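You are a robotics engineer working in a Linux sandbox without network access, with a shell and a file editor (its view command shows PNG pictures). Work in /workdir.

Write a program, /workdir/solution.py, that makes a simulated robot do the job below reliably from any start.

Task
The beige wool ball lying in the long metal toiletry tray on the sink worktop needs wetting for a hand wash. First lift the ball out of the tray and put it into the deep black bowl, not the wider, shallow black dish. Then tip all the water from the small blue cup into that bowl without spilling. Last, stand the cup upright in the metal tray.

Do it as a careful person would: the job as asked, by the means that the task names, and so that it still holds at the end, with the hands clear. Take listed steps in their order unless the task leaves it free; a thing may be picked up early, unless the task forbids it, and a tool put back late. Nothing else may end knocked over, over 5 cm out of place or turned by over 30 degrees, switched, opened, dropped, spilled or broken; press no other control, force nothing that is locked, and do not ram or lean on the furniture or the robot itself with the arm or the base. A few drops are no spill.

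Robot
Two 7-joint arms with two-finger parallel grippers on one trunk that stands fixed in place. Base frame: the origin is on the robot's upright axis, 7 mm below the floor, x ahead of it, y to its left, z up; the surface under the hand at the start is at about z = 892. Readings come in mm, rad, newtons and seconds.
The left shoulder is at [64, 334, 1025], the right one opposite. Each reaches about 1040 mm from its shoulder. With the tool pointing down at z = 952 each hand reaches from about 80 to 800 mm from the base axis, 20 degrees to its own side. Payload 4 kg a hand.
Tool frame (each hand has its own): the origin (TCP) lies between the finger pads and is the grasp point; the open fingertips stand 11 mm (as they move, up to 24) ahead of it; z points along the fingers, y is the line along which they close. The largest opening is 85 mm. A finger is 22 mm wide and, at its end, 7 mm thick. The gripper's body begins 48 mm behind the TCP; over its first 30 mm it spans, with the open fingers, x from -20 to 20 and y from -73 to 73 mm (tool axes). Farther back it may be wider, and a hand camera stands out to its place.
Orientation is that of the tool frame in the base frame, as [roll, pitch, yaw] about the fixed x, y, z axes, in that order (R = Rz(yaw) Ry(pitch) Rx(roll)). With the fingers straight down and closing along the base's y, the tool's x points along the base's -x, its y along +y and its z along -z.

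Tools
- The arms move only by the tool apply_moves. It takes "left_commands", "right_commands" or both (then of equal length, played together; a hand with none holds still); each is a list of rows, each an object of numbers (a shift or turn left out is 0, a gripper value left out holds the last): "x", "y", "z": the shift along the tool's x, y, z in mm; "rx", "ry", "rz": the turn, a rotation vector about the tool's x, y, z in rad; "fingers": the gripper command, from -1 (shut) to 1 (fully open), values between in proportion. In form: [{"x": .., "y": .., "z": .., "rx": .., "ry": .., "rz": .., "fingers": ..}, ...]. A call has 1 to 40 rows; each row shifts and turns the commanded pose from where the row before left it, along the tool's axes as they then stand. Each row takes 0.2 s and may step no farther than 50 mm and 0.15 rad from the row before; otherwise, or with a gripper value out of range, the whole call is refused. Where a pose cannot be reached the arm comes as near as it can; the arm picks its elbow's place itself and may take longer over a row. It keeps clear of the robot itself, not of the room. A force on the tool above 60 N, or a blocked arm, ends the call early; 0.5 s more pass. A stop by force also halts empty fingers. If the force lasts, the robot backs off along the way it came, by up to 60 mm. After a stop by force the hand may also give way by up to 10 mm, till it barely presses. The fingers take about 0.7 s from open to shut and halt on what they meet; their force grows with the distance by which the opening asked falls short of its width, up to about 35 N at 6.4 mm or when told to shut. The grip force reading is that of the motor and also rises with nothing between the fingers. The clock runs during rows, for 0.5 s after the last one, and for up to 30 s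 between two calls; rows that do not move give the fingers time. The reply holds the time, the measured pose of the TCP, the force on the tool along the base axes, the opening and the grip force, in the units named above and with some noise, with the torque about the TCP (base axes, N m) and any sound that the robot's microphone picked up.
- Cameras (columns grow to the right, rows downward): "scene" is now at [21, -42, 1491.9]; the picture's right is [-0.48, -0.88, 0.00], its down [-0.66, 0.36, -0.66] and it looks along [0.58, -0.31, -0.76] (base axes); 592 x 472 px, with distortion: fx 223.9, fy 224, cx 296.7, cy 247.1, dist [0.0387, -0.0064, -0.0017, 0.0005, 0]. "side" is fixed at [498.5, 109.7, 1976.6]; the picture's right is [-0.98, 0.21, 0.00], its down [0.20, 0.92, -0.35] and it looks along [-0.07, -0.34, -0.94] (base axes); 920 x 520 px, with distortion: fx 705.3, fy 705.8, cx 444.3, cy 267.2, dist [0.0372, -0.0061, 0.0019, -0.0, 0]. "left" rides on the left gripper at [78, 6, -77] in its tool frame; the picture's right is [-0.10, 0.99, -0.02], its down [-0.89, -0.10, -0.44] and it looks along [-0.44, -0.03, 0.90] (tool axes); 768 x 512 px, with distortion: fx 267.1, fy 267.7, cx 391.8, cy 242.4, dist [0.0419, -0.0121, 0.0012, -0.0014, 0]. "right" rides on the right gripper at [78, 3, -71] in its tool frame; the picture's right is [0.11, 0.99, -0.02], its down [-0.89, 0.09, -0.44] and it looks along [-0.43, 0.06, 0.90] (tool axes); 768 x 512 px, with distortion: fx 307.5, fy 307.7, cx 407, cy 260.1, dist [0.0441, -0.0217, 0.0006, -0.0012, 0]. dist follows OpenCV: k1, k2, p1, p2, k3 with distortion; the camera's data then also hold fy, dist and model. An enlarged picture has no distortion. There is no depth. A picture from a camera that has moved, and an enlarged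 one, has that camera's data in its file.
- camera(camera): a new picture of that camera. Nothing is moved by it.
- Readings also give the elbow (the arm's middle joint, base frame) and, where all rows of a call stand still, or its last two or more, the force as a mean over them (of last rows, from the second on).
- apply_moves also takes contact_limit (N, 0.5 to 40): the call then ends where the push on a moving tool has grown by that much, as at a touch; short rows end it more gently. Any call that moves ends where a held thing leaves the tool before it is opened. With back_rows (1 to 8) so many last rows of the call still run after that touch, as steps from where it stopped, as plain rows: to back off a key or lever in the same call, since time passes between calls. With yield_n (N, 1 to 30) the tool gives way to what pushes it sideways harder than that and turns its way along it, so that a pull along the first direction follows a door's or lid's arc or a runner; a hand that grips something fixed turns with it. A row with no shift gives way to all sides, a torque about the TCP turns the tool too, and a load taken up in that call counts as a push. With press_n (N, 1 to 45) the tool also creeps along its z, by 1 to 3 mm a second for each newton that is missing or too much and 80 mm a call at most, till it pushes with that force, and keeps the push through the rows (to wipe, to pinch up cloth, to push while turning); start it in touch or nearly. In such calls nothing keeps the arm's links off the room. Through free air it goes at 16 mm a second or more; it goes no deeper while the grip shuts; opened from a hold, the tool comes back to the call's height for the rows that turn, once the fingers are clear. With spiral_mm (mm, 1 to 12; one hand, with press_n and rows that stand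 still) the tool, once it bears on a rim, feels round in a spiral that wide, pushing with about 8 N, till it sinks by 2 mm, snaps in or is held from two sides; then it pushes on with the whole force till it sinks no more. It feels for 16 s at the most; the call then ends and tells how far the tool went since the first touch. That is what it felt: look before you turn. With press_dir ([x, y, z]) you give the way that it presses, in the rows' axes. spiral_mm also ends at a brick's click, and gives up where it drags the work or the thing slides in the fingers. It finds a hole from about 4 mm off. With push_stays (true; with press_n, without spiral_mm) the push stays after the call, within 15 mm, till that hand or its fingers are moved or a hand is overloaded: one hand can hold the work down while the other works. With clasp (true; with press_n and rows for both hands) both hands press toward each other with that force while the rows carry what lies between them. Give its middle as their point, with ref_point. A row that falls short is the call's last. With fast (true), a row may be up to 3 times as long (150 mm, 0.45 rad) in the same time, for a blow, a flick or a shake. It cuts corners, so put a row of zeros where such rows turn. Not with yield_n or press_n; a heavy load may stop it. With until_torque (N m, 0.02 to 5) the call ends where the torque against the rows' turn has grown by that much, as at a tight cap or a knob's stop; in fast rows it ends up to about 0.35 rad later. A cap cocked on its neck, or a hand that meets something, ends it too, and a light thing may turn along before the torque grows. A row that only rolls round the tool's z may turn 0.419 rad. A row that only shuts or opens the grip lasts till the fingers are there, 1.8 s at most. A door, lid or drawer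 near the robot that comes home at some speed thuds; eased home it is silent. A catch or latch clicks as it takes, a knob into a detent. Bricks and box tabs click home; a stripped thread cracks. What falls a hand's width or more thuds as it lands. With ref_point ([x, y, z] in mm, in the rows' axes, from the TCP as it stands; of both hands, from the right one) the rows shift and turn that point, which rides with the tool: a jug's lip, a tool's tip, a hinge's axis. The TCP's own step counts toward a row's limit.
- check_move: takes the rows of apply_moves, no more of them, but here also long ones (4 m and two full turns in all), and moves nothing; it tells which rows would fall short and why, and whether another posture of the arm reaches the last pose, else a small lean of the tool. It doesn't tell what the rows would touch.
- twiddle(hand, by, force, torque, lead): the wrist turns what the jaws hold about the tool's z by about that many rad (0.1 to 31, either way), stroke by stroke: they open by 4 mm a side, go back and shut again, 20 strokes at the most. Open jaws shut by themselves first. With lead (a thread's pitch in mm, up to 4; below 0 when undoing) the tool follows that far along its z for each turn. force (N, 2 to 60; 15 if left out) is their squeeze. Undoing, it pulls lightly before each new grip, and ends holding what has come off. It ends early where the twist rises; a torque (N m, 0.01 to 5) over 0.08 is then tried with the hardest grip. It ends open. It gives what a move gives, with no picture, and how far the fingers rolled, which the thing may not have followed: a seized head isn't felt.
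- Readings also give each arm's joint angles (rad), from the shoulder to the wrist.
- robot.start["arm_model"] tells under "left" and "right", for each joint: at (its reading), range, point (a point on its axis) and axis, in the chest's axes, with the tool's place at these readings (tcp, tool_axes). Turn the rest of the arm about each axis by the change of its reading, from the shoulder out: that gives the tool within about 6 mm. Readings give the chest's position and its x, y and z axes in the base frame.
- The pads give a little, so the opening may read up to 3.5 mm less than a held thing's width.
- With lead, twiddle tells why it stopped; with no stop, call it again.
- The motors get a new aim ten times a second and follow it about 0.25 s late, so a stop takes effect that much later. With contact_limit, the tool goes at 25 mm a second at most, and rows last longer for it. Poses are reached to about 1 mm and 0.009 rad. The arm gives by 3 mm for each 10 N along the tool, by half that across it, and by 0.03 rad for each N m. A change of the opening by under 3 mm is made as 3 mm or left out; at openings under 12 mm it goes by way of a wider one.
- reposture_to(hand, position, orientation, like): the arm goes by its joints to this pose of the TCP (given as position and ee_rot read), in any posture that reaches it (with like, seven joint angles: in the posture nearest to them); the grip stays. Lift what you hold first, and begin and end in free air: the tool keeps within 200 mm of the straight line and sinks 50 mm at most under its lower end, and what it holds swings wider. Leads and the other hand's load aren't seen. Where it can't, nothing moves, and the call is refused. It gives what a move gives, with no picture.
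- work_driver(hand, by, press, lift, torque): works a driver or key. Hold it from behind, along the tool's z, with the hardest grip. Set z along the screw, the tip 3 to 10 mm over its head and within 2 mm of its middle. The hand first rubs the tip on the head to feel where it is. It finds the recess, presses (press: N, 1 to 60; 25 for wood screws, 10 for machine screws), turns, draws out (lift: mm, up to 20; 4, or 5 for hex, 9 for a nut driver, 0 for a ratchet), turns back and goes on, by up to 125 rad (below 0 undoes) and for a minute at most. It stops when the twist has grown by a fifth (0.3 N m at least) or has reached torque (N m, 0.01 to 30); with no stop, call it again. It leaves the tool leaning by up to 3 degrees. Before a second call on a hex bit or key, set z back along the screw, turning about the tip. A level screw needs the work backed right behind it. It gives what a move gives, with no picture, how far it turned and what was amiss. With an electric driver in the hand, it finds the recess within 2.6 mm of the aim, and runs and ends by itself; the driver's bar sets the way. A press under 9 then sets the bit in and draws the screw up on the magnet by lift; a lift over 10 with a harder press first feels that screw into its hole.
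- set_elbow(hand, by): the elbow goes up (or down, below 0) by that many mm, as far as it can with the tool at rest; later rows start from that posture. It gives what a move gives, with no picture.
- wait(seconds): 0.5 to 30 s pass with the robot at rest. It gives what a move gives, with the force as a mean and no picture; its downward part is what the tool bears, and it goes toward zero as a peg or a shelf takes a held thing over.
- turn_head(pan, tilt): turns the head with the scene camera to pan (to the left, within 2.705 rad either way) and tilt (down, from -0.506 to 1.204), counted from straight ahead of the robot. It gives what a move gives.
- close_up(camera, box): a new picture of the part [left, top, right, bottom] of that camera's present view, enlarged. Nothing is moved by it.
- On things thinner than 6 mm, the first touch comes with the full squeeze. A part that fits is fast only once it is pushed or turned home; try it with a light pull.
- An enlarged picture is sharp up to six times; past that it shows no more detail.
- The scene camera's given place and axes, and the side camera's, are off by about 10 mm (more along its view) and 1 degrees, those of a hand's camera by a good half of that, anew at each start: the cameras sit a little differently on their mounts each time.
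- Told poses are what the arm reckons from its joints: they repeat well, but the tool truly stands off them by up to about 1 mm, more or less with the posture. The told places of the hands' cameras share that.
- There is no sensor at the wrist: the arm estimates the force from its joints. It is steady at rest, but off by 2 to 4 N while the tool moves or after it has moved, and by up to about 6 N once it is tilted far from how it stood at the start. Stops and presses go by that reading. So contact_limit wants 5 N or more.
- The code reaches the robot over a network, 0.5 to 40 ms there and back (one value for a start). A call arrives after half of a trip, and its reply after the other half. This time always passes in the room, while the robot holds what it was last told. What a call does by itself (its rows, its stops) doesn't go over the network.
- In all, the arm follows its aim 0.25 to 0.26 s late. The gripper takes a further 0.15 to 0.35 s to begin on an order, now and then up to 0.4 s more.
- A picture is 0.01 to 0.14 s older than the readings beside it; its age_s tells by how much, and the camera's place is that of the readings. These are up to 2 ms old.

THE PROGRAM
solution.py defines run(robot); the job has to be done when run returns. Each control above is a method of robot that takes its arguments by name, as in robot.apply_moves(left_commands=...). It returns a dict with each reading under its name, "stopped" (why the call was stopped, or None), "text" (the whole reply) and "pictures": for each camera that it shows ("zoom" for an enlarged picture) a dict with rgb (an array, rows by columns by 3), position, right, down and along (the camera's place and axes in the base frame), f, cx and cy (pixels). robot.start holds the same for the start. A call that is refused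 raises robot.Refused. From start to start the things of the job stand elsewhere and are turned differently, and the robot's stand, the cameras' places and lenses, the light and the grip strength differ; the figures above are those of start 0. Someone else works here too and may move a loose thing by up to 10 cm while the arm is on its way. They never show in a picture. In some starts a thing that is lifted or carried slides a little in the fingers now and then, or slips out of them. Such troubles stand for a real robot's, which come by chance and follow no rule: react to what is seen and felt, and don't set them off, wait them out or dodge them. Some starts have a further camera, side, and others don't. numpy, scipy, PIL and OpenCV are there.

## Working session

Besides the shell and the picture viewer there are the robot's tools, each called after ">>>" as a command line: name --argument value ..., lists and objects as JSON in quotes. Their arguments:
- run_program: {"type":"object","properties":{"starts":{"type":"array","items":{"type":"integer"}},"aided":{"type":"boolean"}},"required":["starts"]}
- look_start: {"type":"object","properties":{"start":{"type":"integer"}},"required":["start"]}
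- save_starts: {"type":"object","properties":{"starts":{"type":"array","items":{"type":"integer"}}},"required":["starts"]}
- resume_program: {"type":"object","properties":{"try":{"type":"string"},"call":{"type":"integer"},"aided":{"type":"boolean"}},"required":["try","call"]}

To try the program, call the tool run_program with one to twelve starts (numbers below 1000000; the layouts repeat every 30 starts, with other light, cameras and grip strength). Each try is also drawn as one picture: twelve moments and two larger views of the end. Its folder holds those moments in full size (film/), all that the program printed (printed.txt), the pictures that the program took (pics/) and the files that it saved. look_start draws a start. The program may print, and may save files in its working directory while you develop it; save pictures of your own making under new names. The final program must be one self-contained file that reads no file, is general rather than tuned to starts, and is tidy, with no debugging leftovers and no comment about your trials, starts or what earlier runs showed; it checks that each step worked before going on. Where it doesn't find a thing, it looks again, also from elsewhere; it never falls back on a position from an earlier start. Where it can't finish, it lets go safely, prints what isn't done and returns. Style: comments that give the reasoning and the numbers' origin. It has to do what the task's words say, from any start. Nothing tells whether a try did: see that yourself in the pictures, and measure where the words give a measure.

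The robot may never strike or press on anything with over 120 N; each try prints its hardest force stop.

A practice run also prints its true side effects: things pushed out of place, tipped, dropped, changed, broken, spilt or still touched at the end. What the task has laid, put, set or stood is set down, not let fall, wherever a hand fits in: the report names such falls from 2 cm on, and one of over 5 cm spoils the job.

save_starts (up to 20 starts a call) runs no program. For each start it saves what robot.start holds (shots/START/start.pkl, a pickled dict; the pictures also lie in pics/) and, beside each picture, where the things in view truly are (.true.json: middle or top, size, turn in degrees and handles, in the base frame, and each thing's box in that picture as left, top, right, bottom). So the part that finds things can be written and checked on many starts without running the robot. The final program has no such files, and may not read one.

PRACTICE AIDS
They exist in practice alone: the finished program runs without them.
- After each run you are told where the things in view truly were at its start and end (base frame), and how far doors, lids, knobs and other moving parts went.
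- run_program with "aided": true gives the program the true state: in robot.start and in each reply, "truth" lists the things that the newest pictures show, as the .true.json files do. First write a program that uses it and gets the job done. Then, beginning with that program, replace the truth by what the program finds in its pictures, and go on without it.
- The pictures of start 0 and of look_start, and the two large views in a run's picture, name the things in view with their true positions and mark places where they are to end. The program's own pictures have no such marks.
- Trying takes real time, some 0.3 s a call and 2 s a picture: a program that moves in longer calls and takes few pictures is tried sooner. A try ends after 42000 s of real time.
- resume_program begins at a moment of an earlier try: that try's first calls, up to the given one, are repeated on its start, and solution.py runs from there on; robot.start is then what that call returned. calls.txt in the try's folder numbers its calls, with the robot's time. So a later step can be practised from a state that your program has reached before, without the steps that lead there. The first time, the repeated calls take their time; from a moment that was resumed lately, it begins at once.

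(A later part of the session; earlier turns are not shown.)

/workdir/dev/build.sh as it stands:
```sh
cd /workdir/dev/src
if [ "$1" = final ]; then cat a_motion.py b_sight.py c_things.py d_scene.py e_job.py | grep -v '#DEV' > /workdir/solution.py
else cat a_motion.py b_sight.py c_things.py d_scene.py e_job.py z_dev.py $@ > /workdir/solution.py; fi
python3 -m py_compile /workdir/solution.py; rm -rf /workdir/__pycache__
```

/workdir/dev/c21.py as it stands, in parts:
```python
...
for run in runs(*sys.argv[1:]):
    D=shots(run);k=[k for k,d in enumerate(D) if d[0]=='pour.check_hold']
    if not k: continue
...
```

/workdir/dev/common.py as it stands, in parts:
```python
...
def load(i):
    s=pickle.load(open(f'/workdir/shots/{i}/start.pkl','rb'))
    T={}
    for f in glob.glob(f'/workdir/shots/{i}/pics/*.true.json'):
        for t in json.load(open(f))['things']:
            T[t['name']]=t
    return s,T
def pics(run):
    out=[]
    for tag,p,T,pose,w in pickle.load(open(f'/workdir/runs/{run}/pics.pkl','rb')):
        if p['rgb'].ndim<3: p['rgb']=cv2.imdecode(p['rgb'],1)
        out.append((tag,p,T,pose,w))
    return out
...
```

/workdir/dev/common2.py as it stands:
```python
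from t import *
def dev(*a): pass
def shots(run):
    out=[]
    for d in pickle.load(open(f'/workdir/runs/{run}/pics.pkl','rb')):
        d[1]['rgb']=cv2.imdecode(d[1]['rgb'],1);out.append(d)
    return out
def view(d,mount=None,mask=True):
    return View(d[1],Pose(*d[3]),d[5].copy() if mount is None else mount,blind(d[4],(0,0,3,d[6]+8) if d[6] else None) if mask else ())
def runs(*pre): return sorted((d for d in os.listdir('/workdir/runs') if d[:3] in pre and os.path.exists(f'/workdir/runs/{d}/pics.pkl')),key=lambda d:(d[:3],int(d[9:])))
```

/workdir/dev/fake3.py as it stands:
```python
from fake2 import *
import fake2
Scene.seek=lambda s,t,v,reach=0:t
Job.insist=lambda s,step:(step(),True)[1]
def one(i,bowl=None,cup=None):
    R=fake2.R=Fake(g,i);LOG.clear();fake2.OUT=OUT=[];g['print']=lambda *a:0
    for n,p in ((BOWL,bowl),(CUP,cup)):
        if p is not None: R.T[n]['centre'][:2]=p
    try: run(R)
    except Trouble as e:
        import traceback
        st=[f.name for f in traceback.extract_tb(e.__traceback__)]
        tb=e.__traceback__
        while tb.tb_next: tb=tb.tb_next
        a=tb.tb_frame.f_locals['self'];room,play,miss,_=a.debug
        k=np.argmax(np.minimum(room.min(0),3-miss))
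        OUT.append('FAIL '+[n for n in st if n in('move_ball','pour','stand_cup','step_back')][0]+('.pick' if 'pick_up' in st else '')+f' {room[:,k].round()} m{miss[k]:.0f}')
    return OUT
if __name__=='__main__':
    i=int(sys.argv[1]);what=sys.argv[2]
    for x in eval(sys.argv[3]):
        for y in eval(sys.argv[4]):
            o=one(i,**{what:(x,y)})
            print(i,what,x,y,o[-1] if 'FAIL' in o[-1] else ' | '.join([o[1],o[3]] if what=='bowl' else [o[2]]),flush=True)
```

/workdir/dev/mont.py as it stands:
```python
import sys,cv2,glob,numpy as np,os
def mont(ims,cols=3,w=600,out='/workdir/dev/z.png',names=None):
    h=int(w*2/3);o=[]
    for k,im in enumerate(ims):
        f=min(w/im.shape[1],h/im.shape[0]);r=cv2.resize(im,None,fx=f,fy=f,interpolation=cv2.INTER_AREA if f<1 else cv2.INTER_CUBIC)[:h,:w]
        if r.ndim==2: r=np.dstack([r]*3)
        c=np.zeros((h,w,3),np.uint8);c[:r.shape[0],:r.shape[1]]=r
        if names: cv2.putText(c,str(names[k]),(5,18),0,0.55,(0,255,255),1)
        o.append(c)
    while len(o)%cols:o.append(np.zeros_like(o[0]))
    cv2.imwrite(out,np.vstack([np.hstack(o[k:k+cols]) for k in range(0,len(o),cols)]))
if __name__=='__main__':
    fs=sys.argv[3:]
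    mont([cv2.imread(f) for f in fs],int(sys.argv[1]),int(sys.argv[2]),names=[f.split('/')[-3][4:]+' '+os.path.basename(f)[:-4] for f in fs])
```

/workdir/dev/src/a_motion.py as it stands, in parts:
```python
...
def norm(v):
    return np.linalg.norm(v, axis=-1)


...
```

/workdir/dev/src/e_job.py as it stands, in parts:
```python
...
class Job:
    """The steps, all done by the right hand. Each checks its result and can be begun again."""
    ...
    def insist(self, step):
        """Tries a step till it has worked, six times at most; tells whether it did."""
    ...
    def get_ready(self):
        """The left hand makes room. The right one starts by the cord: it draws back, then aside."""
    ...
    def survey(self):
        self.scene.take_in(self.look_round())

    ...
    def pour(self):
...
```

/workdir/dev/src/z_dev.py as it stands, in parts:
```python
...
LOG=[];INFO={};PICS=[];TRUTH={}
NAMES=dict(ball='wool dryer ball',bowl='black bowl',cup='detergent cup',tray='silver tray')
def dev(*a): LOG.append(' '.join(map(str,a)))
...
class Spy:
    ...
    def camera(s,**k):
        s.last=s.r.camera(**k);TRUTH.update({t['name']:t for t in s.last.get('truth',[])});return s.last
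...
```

View /workdir/dev/z.png

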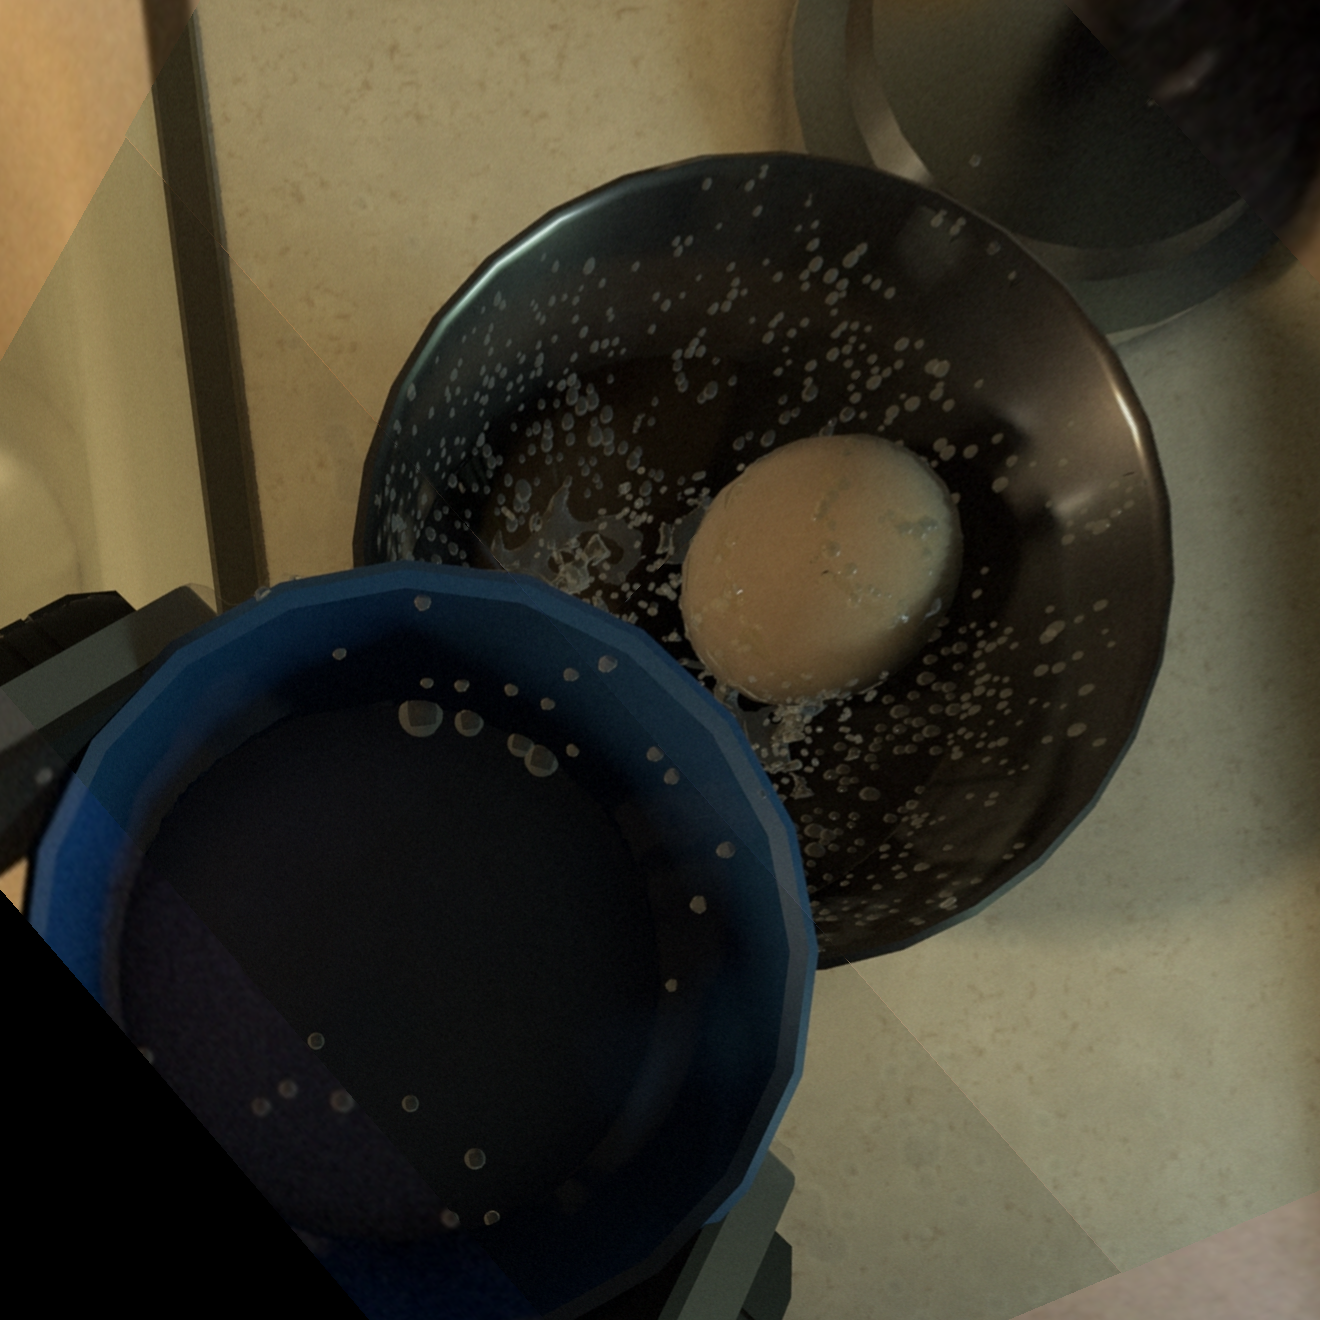

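```bash
cd /workdir/dev; bash build.sh final; cat > c22.py <<'E'
from common2 import *
import pickle
for run in runs(*sys.argv[1:]):
    D=pickle.load(open(f'/workdir/runs/{run}/pics.pkl','rb'))
    if not D or BOWL not in D[-1][2]: continue
    k=[k for k,d in enumerate(D) if d[0]=='pour.check_hold']
    if not k: continue
    k=k[0]
    y=[d[2][BOWL]['yaw'] for d in D if BOWL in d[2]]
    b=[d[2][BALL]['yaw'] for d in D if BALL in d[2]]
    T=D[k][2];P=D[k-1][2]
    print(run,'R %.0f cup %.1f'%(np.mean(T[BOWL]['size'][:2])/2,np.mean(D[6][2]['detergent cup']['size'][:2])/2),'bowl yaw',y[0],P[BOWL]['yaw'],T[BOWL]['yaw'],y[-1],'| ball yaw',P[BALL]['yaw'],T[BALL]['yaw'],b[-1],'tilt',P[BALL]['tilt'],T[BALL]['tilt'],'off %.0f'%norm(np.subtract(P[BALL]['centre'],P[BOWL]['centre'])[:2]),'dz',T[BALL]['centre'][2]-P[BALL]['centre'][2])
print(D[k][2]['detergent cup'],D[k][2][BOWL],D[k][2].keys())
E
python3 c22.py 026 036 040
```

```text
026_start2 R 96 cup 36.0 bowl yaw -179.0 -179.0 -179.0 -179.0 | ball yaw -125.0 -125.0 -125.0 tilt 0 0 off 21 dz 0.0
026_start8 R 98 cup 37.0 bowl yaw -174.0 -174.0 -174.0 -174.0 | ball yaw 19.0 15.0 15.0 tilt 0 0 off 27 dz 0.0
026_start13 R 90 cup 34.0 bowl yaw -90.0 -90.0 -90.0 -90.0 | ball yaw -81.0 -81.0 -81.0 tilt 0 0 off 25 dz 0.0
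026_start15 R 88 cup 32.8 bowl yaw -23.0 -23.0 -23.0 -23.0 | ball yaw 144.0 144.0 144.0 tilt 30 30 off 12 dz 0.0
026_start19 R 88 cup 33.0 bowl yaw 9.0 9.0 9.0 9.0 | ball yaw -100.0 -100.0 -100.0 tilt 0 0 off 26 dz -1.0
026_start33 R 96 cup 36.0 bowl yaw 171.0 171.0 171.0 171.0 | ball yaw -35.0 -35.0 -35.0 tilt 30 30 off 29 dz 0.0
026_start36 R 98 cup 37.0 bowl yaw 15.0 15.0 15.0 15.0 | ball yaw -49.0 -49.0 -49.0 tilt 30 30 off 9 dz 0.0
026_start42 R 97 cup 36.5 bowl yaw -64.0 -64.0 -64.0 -64.0 | ball yaw 43.0 43.0 43.0 tilt 30 30 off 15 dz 0.0
036_start42 R 97 cup 36.5 bowl yaw -64.0 -64.0 -64.0 -64.0 | ball yaw 54.0 53.0 53.0 tilt 30 22 off 34 dz 1.0
036_start60 R 90 cup 33.8 bowl yaw 94.0 94.0 94.0 94.0 | ball yaw -150.0 -151.0 -151.0 tilt 0 0 off 26 dz 0.0
036_start68 R 98 cup 37.0 bowl yaw -174.0 -174.0 -174.0 -174.0 | ball yaw 35.0 34.0 34.0 tilt 0 0 off 26 dz 1.0
036_start70 R 86 cup 32.2 bowl yaw 69.0 69.0 69.0 69.0 | ball yaw -133.0 -135.0 -135.0 tilt 30 0 off 29 dz 0.0
036_start74 R 90 cup 33.8 bowl yaw -178.0 -178.0 -178.0 -178.0 | ball yaw -124.0 -124.0 -124.0 tilt 0 0 off 28 dz 0.0
040_start0 R 90 cup 33.8 bowl yaw 94.0 94.0 94.0 94.0 | ball yaw -150.0 -150.0 -150.0 tilt 0 0 off 26 dz 0.0
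040_start3 R 96 cup 36.0 bowl yaw 171.0 172.0 172.0 172.0 | ball yaw -32.0 -32.0 -32.0 tilt 30 30 off 36 dz 0.0
040_start4 R 89 cup 33.2 bowl yaw 82.0 82.0 82.0 82.0 | ball yaw -4.0 -5.0 -5.0 tilt 0 0 off 26 dz 0.0
040_start6 R 98 cup 37.0 bowl yaw 15.0 15.0 15.0 15.0 | ball yaw -48.0 -48.0 -48.0 tilt 30 30 off 27 dz 0.0
040_start8 R 98 cup 37.0 bowl yaw -174.0 -174.0 -174.0 -174.0 | ball yaw 19.0 14.0 14.0 tilt 19 0 off 39 dz -1.0
040_start36 R 98 cup 37.0 bowl yaw 15.0 15.0 15.0 15.0 | ball yaw -51.0 -51.0 -51.0 tilt 30 30 off 26 dz 0.0
040_start303 R 96 cup 36.0 bowl yaw 171.0 172.0 172.0 172.0 | ball yaw -7.0 -7.0 -7.0 tilt 30 30 off 26 dz 0.0
040_start313 R 90 cup 34.0 bowl yaw -90.0 -90.0 -90.0 -90.0 | ball yaw -83.0 -85.0 -85.0 tilt 18 30 off 34 dz -1.0
{'name': 'detergent cup', 'centre': [332.0, -131.0, 1015.0], 'size': [70.0, 66.0, 30.0], 'yaw': 89.0, 'tilt': 1, 'foot_top_z': [1000.0, 1031.0]} {'name': 'black bowl', 'centre': [457.0, -203.0, 928.0], 'size': [185.0, 176.0, 83.0], 'yaw': -90.0, 'tilt': 0, 'foot_top_z': [887.0, 970.0]} dict_keys(['wool dryer ball', 'black bowl', 'detergent cup', 'silver tray', 'hair dryer cord', 'hair dryer switch', 'hair dryer', 'hair dryer stand', 'hair oil bottle', 'faucet spout', 'hand cream tube', 'cold tap', 'hot tap', 'hair drawer'])
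```

```bash
cd /workdir; for s in 3 6 8 9 11 13 38 68 98 128; do echo $s $(ls shots/$s/pics 2>/dev/null | grep png); done; cat dev/drops.py | head -40; cat dev/src/pourtest.py | head -50; sed -n 1,40p runs/040_start8/calls.txt | tr '\n' ';'
```

```text
3 000_left.png 000_right.png 000_scene.png 000_side.png
6 000_left.png 000_right.png 000_scene.png 000_side.png
8 000_left.png 000_right.png 000_scene.png 000_side.png
9 000_left.png 000_right.png 000_scene.png 000_side.png
11 000_left.png 000_right.png 000_scene.png 000_side.png
13 000_left.png 000_right.png 000_scene.png 000_side.png
38 000_left.png 000_right.png 000_scene.png 000_side.png
68 000_left.png 000_right.png 000_scene.png 000_side.png
98 000_left.png 000_right.png 000_scene.png 000_side.png
128 000_left.png 000_right.png 000_scene.png 000_side.png
import sys,glob,cv2,numpy as np
from mont import mont
ims=[]
def hp(i):
    g=np.sqrt(cv2.cvtColor(i,6).astype('f4')+10);return cv2.GaussianBlur(g,(0,0),1)-cv2.GaussianBlur(g,(0,0),4)
G=lambda r:(255*(r/255.)**0.7).astype('uint8')
for n in sys.argv[1:]:
    d=glob.glob(f'/workdir/runs/{n}*')[0]
    z=[cv2.imread(x) for x in sorted(glob.glob(d+'/pics/*zoom.png'))[-4:]]
    ims+=[np.clip(np.abs(hp(z[2])-hp(z[0]))*900-60,0,255).astype('uint8'),G(z[2])]
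mont(ims,2,800)
np.set_printoptions(precision=1,suppress=True,linewidth=200)
PROFILE=np.array([(0,0.05),(0.5,0.05),(0.72,0.2),(0.87,0.5),(0.97,0.92),(1.03,0.92),(1.6,0.1)])
def dev(*a):pass
def run(robot):
    arm=Arm(robot,'right');p0=arm.pose
    T={t['name']:t for t in robot.camera(camera='side')['truth']};T.update({t['name']:t for t in robot.camera(camera='right')['truth']})
    C=lambda n:np.array(T[n]['centre'])
    BALL,BOWL,CUP='wool dryer ball','black bowl','detergent cup'
    top,brim=T[BOWL]['foot_top_z'];RB=np.mean(T[BOWL]['size'][:2])/2;rb=T[BALL]['size'][0]/2;rc=np.mean(T[CUP]['size'][:2])/2;hc=0.89*rc
    b=at_height(C(BOWL),brim)
    def shots():
        for cam in ('side','scene'):
            p=robot.camera(camera=cam)['pictures'][cam];v=np.array([p['right'],p['down'],p['along']])@(C(BOWL)-p['position']);u=v[:2]/v[2]*p['f']+[p['cx'],p['cy']];w=300*p['f']/v[2]
            robot.close_up(camera=cam,box=[int(x) for x in (u[0]-w,u[1]-w*.75,u[0]+w,u[1]+w*.75)])
        return robot.camera(camera='right')
    away=Pose(np.array([400,-20,brim+60]),aim(-30,TILT))
    g=arm.pose;axis=g.R.T@UP;rim=g.R.T@(C(CUP)+hc/2*UP-g.p);rim[1]=0
    arm.follow([Pose(at_height(p0.p,brim+hc+15),p0.R),away],15);arm.rows([{}]*3);shots()
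    ring=np.array([level(a) for a in range(0,360,20)])*(rc-1)@g.R+rim
    body=np.vstack([hand_spheres(2*rc),np.c_[np.vstack([ring-2*axis,ring-(hc-2)*axis]),[2]*36]]);mid=rim-hc/2*axis
    spots=np.array([at_height(b,0)+s*RB*level(a) for s in (0.1,0.2,0.3,0.4) for a in range(0,360,30)])
    h=H
    R0=aim(h,TILT);d=level(h+PHI);lip=rim+rc*R0.T@d
    Rs=turn(np.cross(UP,d)*np.radians(np.arange(0,AMAX+1,5))[:,None])@R0
    Rs=turn(UP*np.radians(h-heading_of(Rs[:,:,2].T))[:,None])@Rs
    P=((body[:,:3]-mid)@Rs.swapaxes(1,2))+spots[:,None,None];r=body[:,3]+6
    rr=norm((P-b)[...,:2]);rr=np.clip(RB,rr-r,rr+r)
    need=top+np.interp(rr/RB,*PROFILE.T)*RB+r
    e=(r+rb)**2-norm((P-C(BALL))[...,:2])**2
    need=np.maximum(need,np.where(e>0,C(BALL)[2]+np.sqrt(np.abs(e)),0))
    M=spots[:,None]+(need-P[...,2]).max(-1)[...,None]*UP
    L=M+Rs@(lip-mid)
    fall=L[:,4:12,2].mean(1)-b[2]
    wall=(RB-norm((L[:,3:]-b)[...,:2])).min(1);free=(norm((L[:,3:13]-C(BALL))[...,:2])-rb).min(1)
    cost=fall/10+(np.maximum(0,WALL-wall)/10)**2+(np.maximum(0,15-free)/10)**2
    i=cost.argmin();L=L[i]
    print((L[:,2]-brim).round(),RB-norm((L-C(BOWL))[:,:2]).round(),(norm((L-C(BALL))[:,:2])-rb).round(),sep='\n')
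    path=[Pose(m-R@mid,R) for m,R in zip(M[i],Rs)]
    over=Pose(at_height(path[0].p,brim+hc+15),path[0].R)
    arm.follow([over],15);arm.follow(path[:1],10)
    for a,e,pace in STAGES:
        arm.follow(path[a:e],pace);robot.camera(camera='right')
    arm.rows([{}]*5)
    arm.follow([shifted(p,0,15) for p in path[::-1]]+[over],40)
    arm.follow([away]);arm.rows([{}]*3);T={t['name']:t for t in shots()['truth']}
1 2.4 s apply_moves;2 5.4 s apply_moves;3 8.7 s apply_moves;4 16.8 s reposture_to;5 17.6 s set_elbow;6 19.0 s apply_moves;7 19.0 s camera;8 21.2 s apply_moves;9 21.2 s camera;10 23.2 s apply_moves;11 23.2 s camera;12 25.8 s apply_moves;13 25.8 s camera;14 28.0 s apply_moves;15 28.0 s camera;16 30.0 s apply_moves;17 30.0 s camera;18 32.4 s apply_moves;19 32.4 s camera;20 42.9 s set_elbow;21 45.6 s apply_moves;22 45.6 s camera;23 47.4 s apply_moves;24 47.4 s camera;25 51.4 s apply_moves;26 53.1 s apply_moves;27 54.8 s apply_moves;28 56.9 s apply_moves;29 60.6 s apply_moves;30 60.6 s camera;31 63.0 s apply_moves;32 63.0 s camera;33 64.9 s apply_moves;34 66.7 s apply_moves;35 66.7 s camera;36 68.8 s apply_moves;37 71.8 s apply_moves;38 72.7 s apply_moves;39 72.7 s camera;40 73.7 s set_elbow;
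```

```bash
cd /workdir/dev; cat > src/exp0.py <<'E'


def watch(robot,times=(0.5,0.5,5,0.5,10,0.5)):
    r=robot.camera(camera='side');p=r['pictures']['side'];T={t['name']:t for t in r['truth']}
    v=np.array([p['right'],p['down'],p['along']])@(np.array(T[NAMES['bowl']]['centre'])-p['position']);u=v[:2]/v[2]*p['f']+[p['cx'],p['cy']];w=135*p['f']/v[2]
    for t in times:
        robot.wait(seconds=t);r=robot.close_up(camera='side',box=[int(x) for x in (u[0]-w,u[1]-w*.8,u[0]+w,u[1]+w*.8)])
        print(r['time'],[(t['centre'],t['yaw'],t['tilt']) for t in r['truth'] if t['name'] in (NAMES['ball'],NAMES['bowl'])])
E
cat > src/exp1.py <<'E'
def run(robot):
    job=Job(Spy(robot));job.get_ready();job.survey();job.pour();watch(robot);print('\n'.join(LOG[-12:]))
E
bash build.sh exp0.py exp1.py
```

```text
(no output)
```

>>> run_program --starts '[8]' --aided true

```text
start 8: the program crashed; ended at 19 s after 7 calls; force stops 0; side effects: none; picture: runs/042_start8/film.png
truly, at the start (base frame, mm): wool dryer ball middle [873.0, -67.0, 1013.0], turned 66.0 degrees; black bowl middle [563.0, -138.0, 1018.0], turned -174.0 degrees; detergent cup middle [347.0, -124.0, 989.0], turned 165.0 degrees; silver tray middle [896.0, -143.0, 982.0], turned -173.0 degrees; hair dryer cord middle [397.0, -284.0, 999.0]; hair drawer middle [491.0, -201.0, 835.0], slid to 0.0 (shut 0.0, open 393.0); hair dryer stand middle [749.0, -241.0, 1273.0], turned -174.0 degrees; faucet spout middle [806.0, 329.0, 1080.0], turned to 0.0 degrees (shut -40.0, open 40.0)
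truly, at the end (base frame, mm): wool dryer ball middle [873.0, -67.0, 1013.0], turned 66.0 degrees; black bowl middle [563.0, -138.0, 1018.0], turned -174.0 degrees; detergent cup middle [347.0, -124.0, 989.0], turned 165.0 degrees; silver tray middle [896.0, -143.0, 982.0], turned -173.0 degrees; hair dryer cord middle [397.0, -284.0, 999.0]; hair drawer middle [491.0, -201.0, 835.0], slid to 0.0 (shut 0.0, open 393.0)
truly, parts that move: hair drawer slides from 0 (shut) to 393 (open) mm: 0 at the start, 0 to 0 on the way, 0 at the end; faucet spout turns from -40 (shut) to 40 (open) degrees: 0 at the start, 0 to 0 on the way, 0 at the end
Traceback (most recent call last):
  File "solution.py", line 1143, in run
    job=Job(Spy(robot));job.get_ready();job.survey();job.pour();watch(robot);print('\n'.join(LOG[-12:]))
                                        ~~~~~~~~~~^^
  File "solution.py", line 891, in survey
    self.scene.take_in(self.look_round())
                       ~~~~~~~~~~~~~~~^^
  File "solution.py", line 977, in look_round
    views.append(self.look())
                 ~~~~~~~~~^^
  File "solution.py", line 1114, in look
    names=[f.name for f in traceback.extract_stack()];tag='.'.join(names[len(names)-names[::-1].index('insist'):-1])
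                                                                                    ~~~~~~~~~~~~~~~~~^^^^^^^^^^
ValueError: 'insist' is not in list
```

```bash
cd /workdir/dev; cat > src/exp1.py <<'E'
def run(robot):
    job=Job(Spy(robot))
    for s in (job.get_ready,job.survey,job.pour): job.insist(s)
    watch(robot);print('\n'.join(LOG[-12:]))
E
bash build.sh exp0.py exp1.py
```

```text
(no output)
```

>>> run_program --starts '[8]' --aided true

```text
start 8: the program crashed; ended at 77 s after 42 calls; force stops 0; side effects: detergent cup is still touched; something was spilt; picture: runs/043_start8/film.png
truly, at the start (base frame, mm): wool dryer ball middle [873.0, -67.0, 1013.0], turned 66.0 degrees; black bowl middle [563.0, -138.0, 1018.0], turned -174.0 degrees; detergent cup middle [347.0, -124.0, 989.0], turned 165.0 degrees; silver tray middle [896.0, -143.0, 982.0], turned -173.0 degrees; hair dryer cord middle [397.0, -284.0, 999.0]; hair drawer middle [491.0, -201.0, 835.0], slid to 0.0 (shut 0.0, open 393.0); hair dryer stand middle [749.0, -241.0, 1273.0], turned -174.0 degrees; faucet spout middle [806.0, 329.0, 1080.0], turned to 0.0 degrees (shut -40.0, open 40.0)
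truly, at the end (base frame, mm): wool dryer ball middle [873.0, -67.0, 1013.0], turned 66.0 degrees; black bowl middle [563.0, -138.0, 1018.0], turned -174.0 degrees; detergent cup middle [455.0, -29.0, 1110.0], turned 136.0 degrees; silver tray middle [896.0, -143.0, 982.0], turned -173.0 degrees; hair dryer cord middle [397.0, -284.0, 999.0]; hair drawer middle [491.0, -201.0, 835.0], slid to 0.0 (shut 0.0, open 393.0); hair dryer stand middle [749.0, -241.0, 1273.0], turned -174.0 degrees
truly, parts that move: hair drawer slides from 0 (shut) to 393 (open) mm: 0 at the start, 0 to 0 on the way, 0 at the end; faucet spout turns from -40 (shut) to 40 (open) degrees: 0 at the start, 0 to 0 on the way, 0 at the end
Traceback (most recent call last):
  File "solution.py", line 1145, in run
    watch(robot);print('\n'.join(LOG[-12:]))
    ~~~~~^^^^^^^
  File "solution.py", line 1141, in watch
    print(r['time'],[(t['centre'],t['yaw'],t['tilt']) for t in r['truth'] if t['name'] in (NAMES['ball'],NAMES['bowl'])])
          ~^^^^^^^^
KeyError: 'time'
```

```bash
cd /workdir/dev; sed -i "s/print(r\['time'\],/print(/" src/exp0.py; R=../runs/043_start8; tail -22 $R/calls.txt | tr '\n' ';'; ls $R/pics | grep png | tail -9; python3 mont.py 3 600 $(ls $R/pics/*.png | tail -9 | grep -v side| tail -8)
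```

```text
21 41.7 s apply_moves;22 41.7 s camera;23 43.5 s apply_moves;24 43.5 s camera;25 46.9 s apply_moves;26 48.6 s apply_moves;27 48.6 s camera;28 50.3 s apply_moves;29 50.4 s camera;30 55.9 s apply_moves;31 55.9 s camera;32 56.0 s camera;33 59.4 s apply_moves;34 59.4 s camera;35 61.4 s apply_moves;36 67.5 s apply_moves;37 68.6 s apply_moves;38 75.9 s apply_moves;39 75.9 s camera;40 76.0 s camera;41 77.0 s wait;42 77.0 s close_up;029_right.png
033_right.png
035_right.png
038_right.png
039_right.png
041_right.png
049_right.png
050_side.png
052_zoom.png
```

View /workdir/dev/z.png

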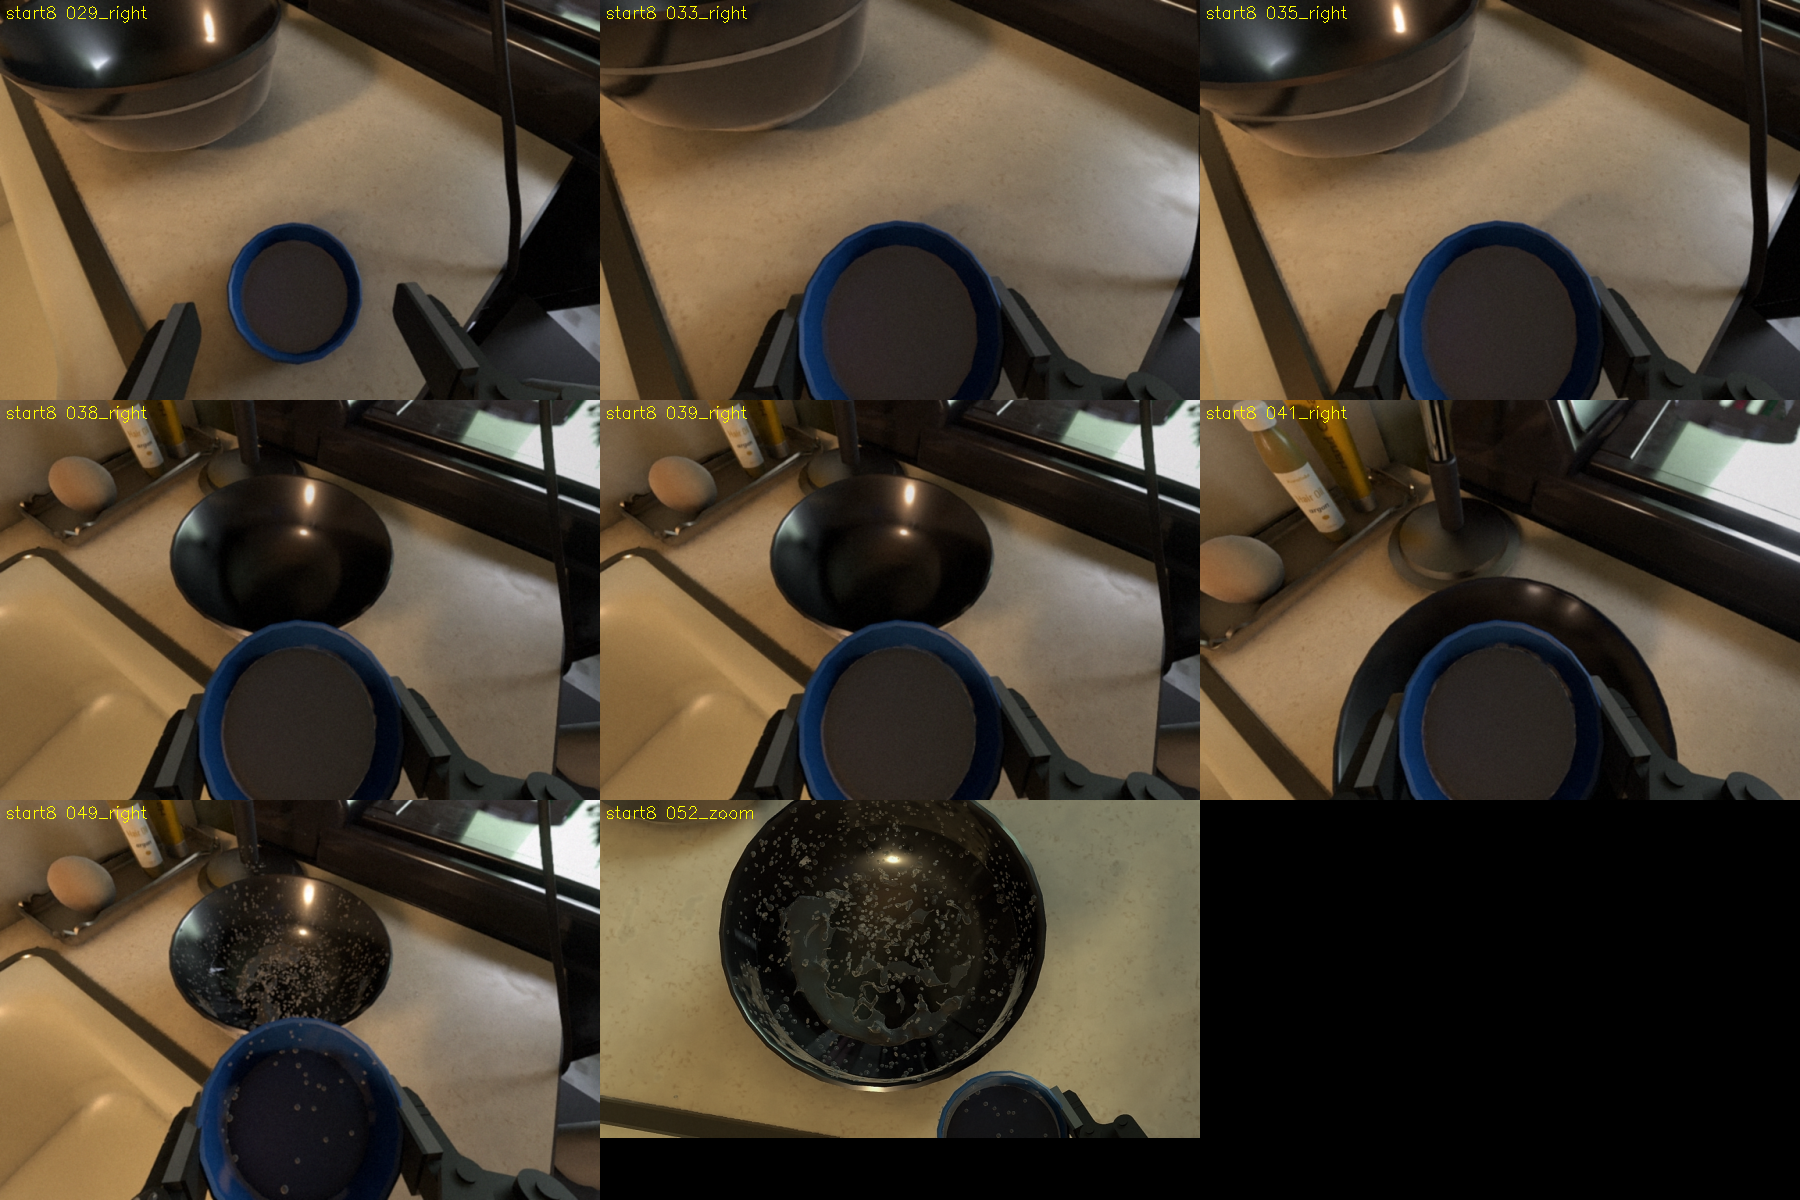

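```bash
cd /workdir/dev; cat > src/exp1.py <<'E'
def run(robot):
    watch(robot,(0.5,0.5,2,5,10,20))
E
bash build.sh exp0.py exp1.py
```

```text
(no output)
```

>>> resume_program --try "043_start8" --call 39 --aided true

```text
start 8: the program ran to its end; ended at 117 s after 13 calls; force stops 0; side effects: spilled 5 ml or g; detergent cup is still touched; something was spilt; picture: runs/044_start8/film.png
truly, at the start (base frame, mm): wool dryer ball middle [873.0, -67.0, 1013.0], turned 66.0 degrees; black bowl middle [563.0, -138.0, 1018.0], turned -174.0 degrees; detergent cup middle [347.0, -124.0, 989.0], turned 165.0 degrees; silver tray middle [896.0, -143.0, 982.0], turned -173.0 degrees; hair dryer cord middle [397.0, -284.0, 999.0]; hair drawer middle [491.0, -201.0, 835.0], slid to 0.0 (shut 0.0, open 393.0); hair dryer stand middle [749.0, -241.0, 1273.0], turned -174.0 degrees; faucet spout middle [806.0, 329.0, 1080.0], turned to 0.0 degrees (shut -40.0, open 40.0)
truly, at the end (base frame, mm): wool dryer ball middle [873.0, -67.0, 1013.0], turned 66.0 degrees; black bowl middle [563.0, -138.0, 1018.0], turned -174.0 degrees; detergent cup middle [455.0, -29.0, 1110.0], turned 136.0 degrees; silver tray middle [896.0, -143.0, 982.0], turned -173.0 degrees; hair dryer cord middle [397.0, -284.0, 999.0]; hair drawer middle [491.0, -201.0, 835.0], slid to 0.0 (shut 0.0, open 393.0); hair dryer stand middle [749.0, -241.0, 1273.0], turned -174.0 degrees
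truly, parts that move: hair drawer slides from 0 (shut) to 393 (open) mm: 0 at the start, 0 to 0 on the way, 0 at the end; faucet spout turns from -40 (shut) to 40 (open) degrees: 0 at the start, 0 to 0 on the way, 0 at the end
[([873.0, -67.0, 1013.0], 66.0, 0), ([563.0, -138.0, 1018.0], -174.0, 0)]
[([873.0, -67.0, 1013.0], 66.0, 0), ([563.0, -138.0, 1018.0], -174.0, 0)]
[([873.0, -67.0, 1013.0], 66.0, 0), ([563.0, -138.0, 1018.0], -174.0, 0)]
[([873.0, -67.0, 1013.0], 66.0, 0), ([563.0, -138.0, 1018.0], -174.0, 0)]
[([873.0, -67.0, 1013.0], 66.0, 0), ([563.0, -138.0, 1018.0], -174.0, 0)]
[([873.0, -67.0, 1013.0], 66.0, 0), ([563.0, -138.0, 1018.0], -174.0, 0)]
```

```bash
cd /workdir/dev; python3 mont.py 3 640 $(ls ../runs/044_start8/pics/*zoom.png | tail -6)
```

```text
(no output)
```

View /workdir/dev/z.png

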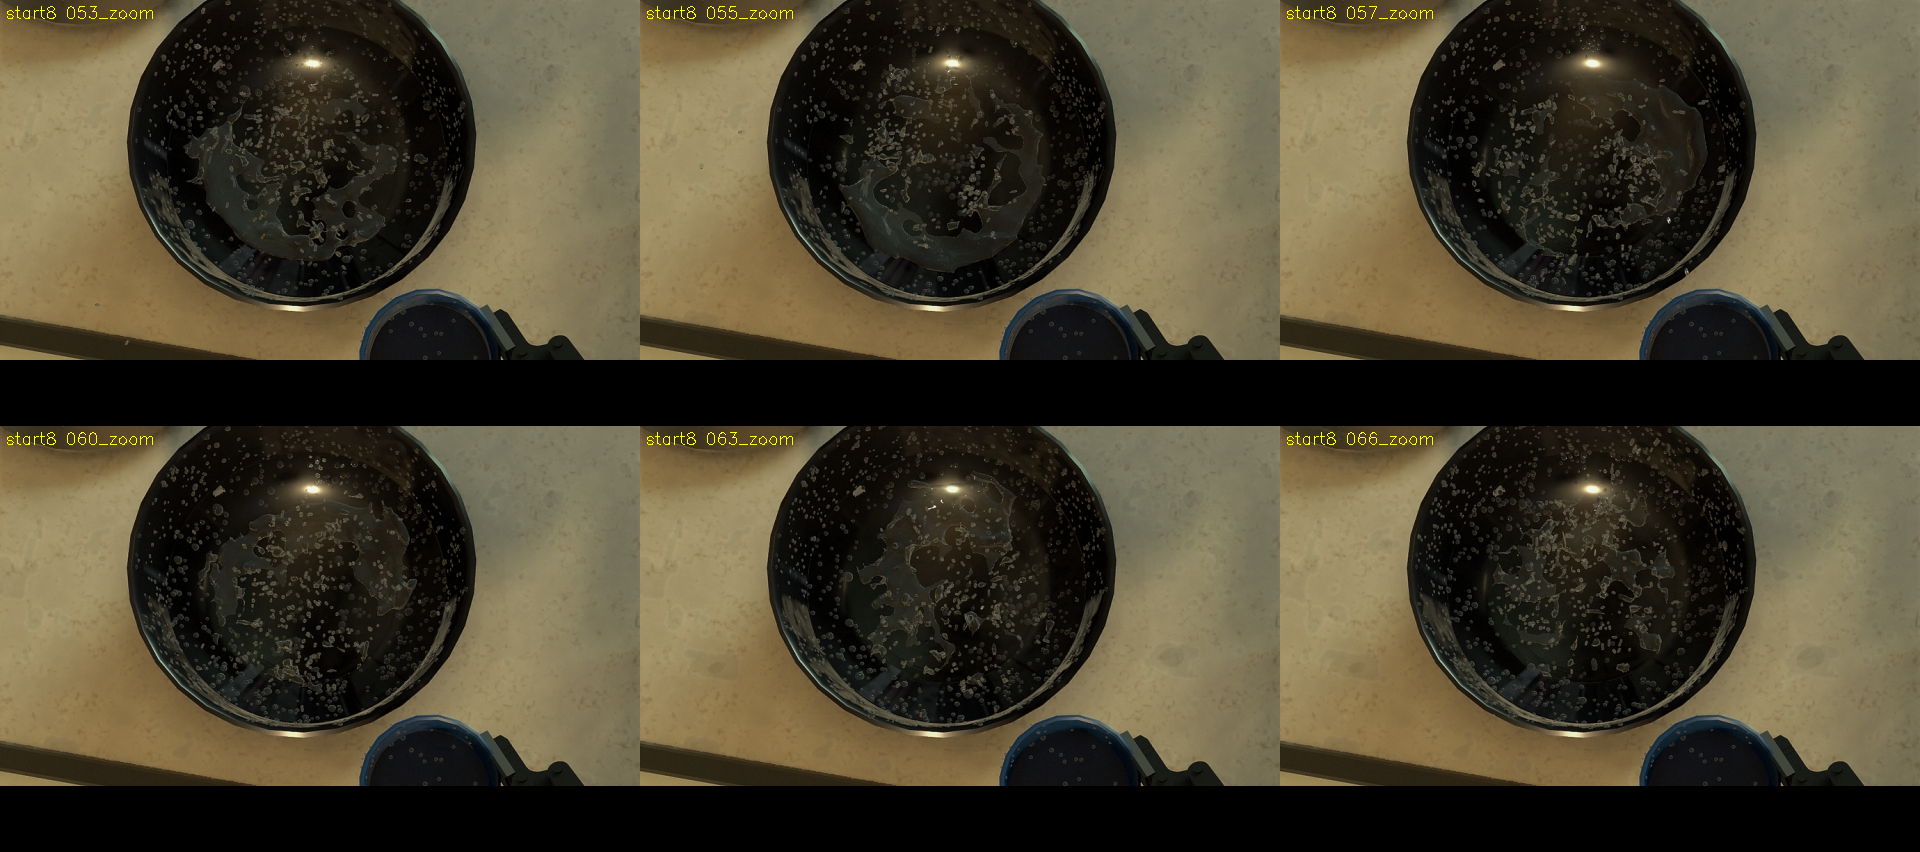

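```bash
cd /workdir/dev; cat > src/exp1.py <<'E'
def run(robot):
    watch(robot,(0.5,10,30,30,30,30))
E
bash build.sh exp0.py exp1.py; grep -n "" ../runs/036_start68/log.txt | grep -E "pour.check_hold|move_ball True" | cut -c1-120; cat ../runs/036_start68/calls.txt | tail -22 | tr '\n' ';'
```

```text
52:== move_ball True t 117.2 cpu 2.2 top 969.7024355391942
71:33 pour.check_hold 154.7 w 74.4 19.6 F [ 2.2 -0.4 -1.1] p [ 409.  -97. 1117.]
79 134.8 s apply_moves;80 134.9 s camera;81 134.9 s camera;82 138.3 s apply_moves;83 138.4 s camera;84 140.4 s apply_moves;85 146.7 s apply_moves;86 147.8 s apply_moves;87 154.7 s apply_moves;88 154.7 s camera;89 155.6 s set_elbow;90 158.2 s apply_moves;91 158.2 s camera;92 158.3 s camera;93 161.4 s apply_moves;94 163.3 s apply_moves;95 163.3 s camera;96 164.7 s apply_moves;97 167.2 s apply_moves;98 168.1 s apply_moves;99 168.1 s camera;100 171.0 s apply_moves;
```

>>> resume_program --try "040_start8" --call 59 --aided true

```text
start 8: the program ran to its end; ended at 244 s after 13 calls; force stops 0; side effects: spilled 11 ml or g; detergent cup is still touched; something was spilt; picture: runs/045_start8/film.png
truly, at the start (base frame, mm): wool dryer ball middle [873.0, -67.0, 1013.0], turned 66.0 degrees; black bowl middle [563.0, -138.0, 1018.0], turned -174.0 degrees; detergent cup middle [347.0, -124.0, 989.0], turned 165.0 degrees; silver tray middle [896.0, -143.0, 982.0], turned -173.0 degrees; hair dryer cord middle [397.0, -284.0, 999.0]; hair drawer middle [491.0, -201.0, 835.0], slid to 0.0 (shut 0.0, open 393.0); hair dryer stand middle [749.0, -241.0, 1273.0], turned -174.0 degrees; faucet spout middle [806.0, 329.0, 1080.0], turned to 0.0 degrees (shut -40.0, open 40.0)
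truly, at the end (base frame, mm): wool dryer ball middle [574.0, -170.0, 1014.0], turned 14.0 degrees; black bowl middle [563.0, -140.0, 1018.0], turned -174.0 degrees; detergent cup middle [414.0, -98.0, 1110.0], turned -169.0 degrees; silver tray middle [896.0, -143.0, 982.0], turned -173.0 degrees; hair dryer cord middle [397.0, -284.0, 999.0]; hair drawer middle [491.0, -201.0, 835.0], slid to 0.0 (shut 0.0, open 393.0); hair dryer stand middle [749.0, -241.0, 1273.0], turned -174.0 degrees
truly, parts that move: hair drawer slides from 0 (shut) to 393 (open) mm: 0 at the start, 0 to 0 on the way, 0 at the end; faucet spout turns from -40 (shut) to 40 (open) degrees: 0 at the start, 0 to 0 on the way, 0 at the end
[([574.0, -170.0, 1014.0], 14.0, 0), ([563.0, -140.0, 1018.0], -174.0, 0)]
[([574.0, -170.0, 1015.0], 14.0, 0), ([563.0, -140.0, 1018.0], -174.0, 0)]
[([574.0, -170.0, 1015.0], 14.0, 0), ([563.0, -140.0, 1018.0], -174.0, 0)]
[([574.0, -170.0, 1016.0], 14.0, 0), ([563.0, -140.0, 1018.0], -174.0, 0)]
[([574.0, -170.0, 1014.0], 14.0, 0), ([563.0, -140.0, 1018.0], -174.0, 0)]
[([574.0, -170.0, 1014.0], 14.0, 0), ([563.0, -140.0, 1018.0], -174.0, 0)]
```

```bash
nproc; cd /workdir/dev; ls -la --time-style=full-iso ../runs/045_start8/pics ../runs/044_start8/pics | grep -E "zoom.png|pics:" | awk '{print $7,$9,$1}' | cut -c1-60; for r in ../runs/040_* ../runs/037_*; do echo $r $(stat -c %y $r/solution.py $r/film.png | cut -c12-19); done; cat fake4.py | head -60; cat t.py; python3 mont.py 3 640 $(ls ../runs/045_start8/pics/*zoom.png | tail -6)
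```

```text
2
  ../runs/044_start8/pics:
00:00:00.000000000 053_zoom.png -rw-r--r--
00:00:00.000000000 055_zoom.png -rw-r--r--
00:00:00.000000000 057_zoom.png -rw-r--r--
00:00:00.000000000 060_zoom.png -rw-r--r--
00:00:00.000000000 063_zoom.png -rw-r--r--
00:00:00.000000000 066_zoom.png -rw-r--r--
  ../runs/045_start8/pics:
00:00:00.000000000 080_zoom.png -rw-r--r--
00:00:00.000000000 083_zoom.png -rw-r--r--
00:00:00.000000000 086_zoom.png -rw-r--r--
00:00:00.000000000 089_zoom.png -rw-r--r--
00:00:00.000000000 092_zoom.png -rw-r--r--
00:00:00.000000000 095_zoom.png -rw-r--r--
../runs/040_start0 09:29:29 00:00:00
../runs/040_start3 09:28:28 00:00:00
../runs/040_start303 09:28:27 00:00:00
../runs/040_start313 09:29:11 00:00:00
../runs/040_start36 09:28:44 00:00:00
../runs/040_start4 09:29:30 00:00:00
../runs/040_start6 09:28:55 00:00:00
../runs/040_start8 09:28:43 00:00:00
../runs/037_start301 08:51:37 00:00:00
../runs/037_start303 08:52:39 00:00:00
../runs/037_start306 08:53:42 00:00:00
../runs/037_start309 08:53:49 00:00:00
../runs/037_start310 08:52:34 00:00:00
../runs/037_start313 08:51:32 00:00:00
../runs/037_start314 08:51:27 00:00:00
../runs/037_start315 08:51:35 00:00:00
../runs/037_start318 08:52:41 00:00:00
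../runs/037_start319 08:52:36 00:00:00
from fake3 import *
rng=np.random.default_rng(int(sys.argv[1]))
for i in map(int,sys.argv[2:]):
  for what in ('bowl','cup'):
    T=Fake(g,i).T;b=np.array(T[BOWL]['centre'][:2]);c=np.array(T[CUP]['centre'][:2]);rb=np.mean(T[BOWL]['size'][:2])/2;rc=np.mean(T[CUP]['size'][:2])/2
    tr=Tray(true(T,TRAY),[]);k=tr.size/275
    while 1:
        d=level(rng.uniform(0,360))[:2]*rng.uniform(30,100);p=(b if what=='bowl' else c)+d;r=rb*.5 if what=='bowl' else rc
        u,v=(np.r_[p,0]-tr.foot)@tr.axes/k
        if norm(p-(c if what=='bowl' else b))>rb+rc+5 and -190+r<u<150-r and 190+(rb if what=='bowl' else rc)<v<590-r: break
    o=one(i,**{what:tuple(p)})
    print(i,what,p.round(),'gap %.0f'%(norm(p-(c if what=='bowl' else b))-rb-rc),'cup-bowl',((p-b) if what=='cup' else (c-p)).round(),o[-1] if 'FAIL' in o[-1] else 'ok',flush=True)
from common import *
from mont import mont
import time,sys
def dev(*a): pass
exec(''.join(open(f'/workdir/dev/src/{n}.py').read() for n in ('a_motion','b_sight','c_things','d_scene')))
np.set_printoptions(precision=2,suppress=True,linewidth=220)
def true(T,n):
    t=T[n];c=t['centre'];s=t['size'];z=t['foot_top_z'][0]
    if n==BALL: return np.array([c[0],c[1],c[2]-s[0]/2,s[0]/2])
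    if n==TRAY: return np.array([c[0],c[1],z,s[1],(t['yaw']+90)%180])
    r=np.mean(s[:2])/2
    return np.array([c[0],c[1],c[2]-s[2]/2,r])
def blind(w,held=None):
    h=hand_spheres(w);h=h[(h[:,2]>-90)]+[0,0,0,5]
    return list(h)+([held] if held is not None else [])
def draw(p,pxs,w=None,k=2):
    o=cv2.resize(show(p['rgb']),None,fx=k,fy=k,interpolation=cv2.INTER_CUBIC)
    for px,col in zip(pxs,[(0,0,255),(0,255,0),(255,255,0),(255,0,255),(0,255,255),(255,0,0)]*3):
        for q in px.reshape(-1,2):
            if np.isfinite(q).all(): cv2.circle(o,tuple(np.int32(q*k+k/2).tolist()),1 if w else 2,col,-1)
    return crop(o,np.nanmean(pxs[0].reshape(-1,2),0)*k,w*k) if w else o

SURV=sorted((d for d in os.listdir('/workdir/runs') if d.startswith('022')),key=lambda d:int(d[9:]))
def rep(c,o,t):
    s,f=c.last;far=norm(f[:,:2]-t[:2])>25
    return f"{c.__name__} {(o.numbers-t).round(1) if o else None} {max(list(s[~far])+[0]):.2f}/{max(list(s[far])+[0]):.2f}"
```

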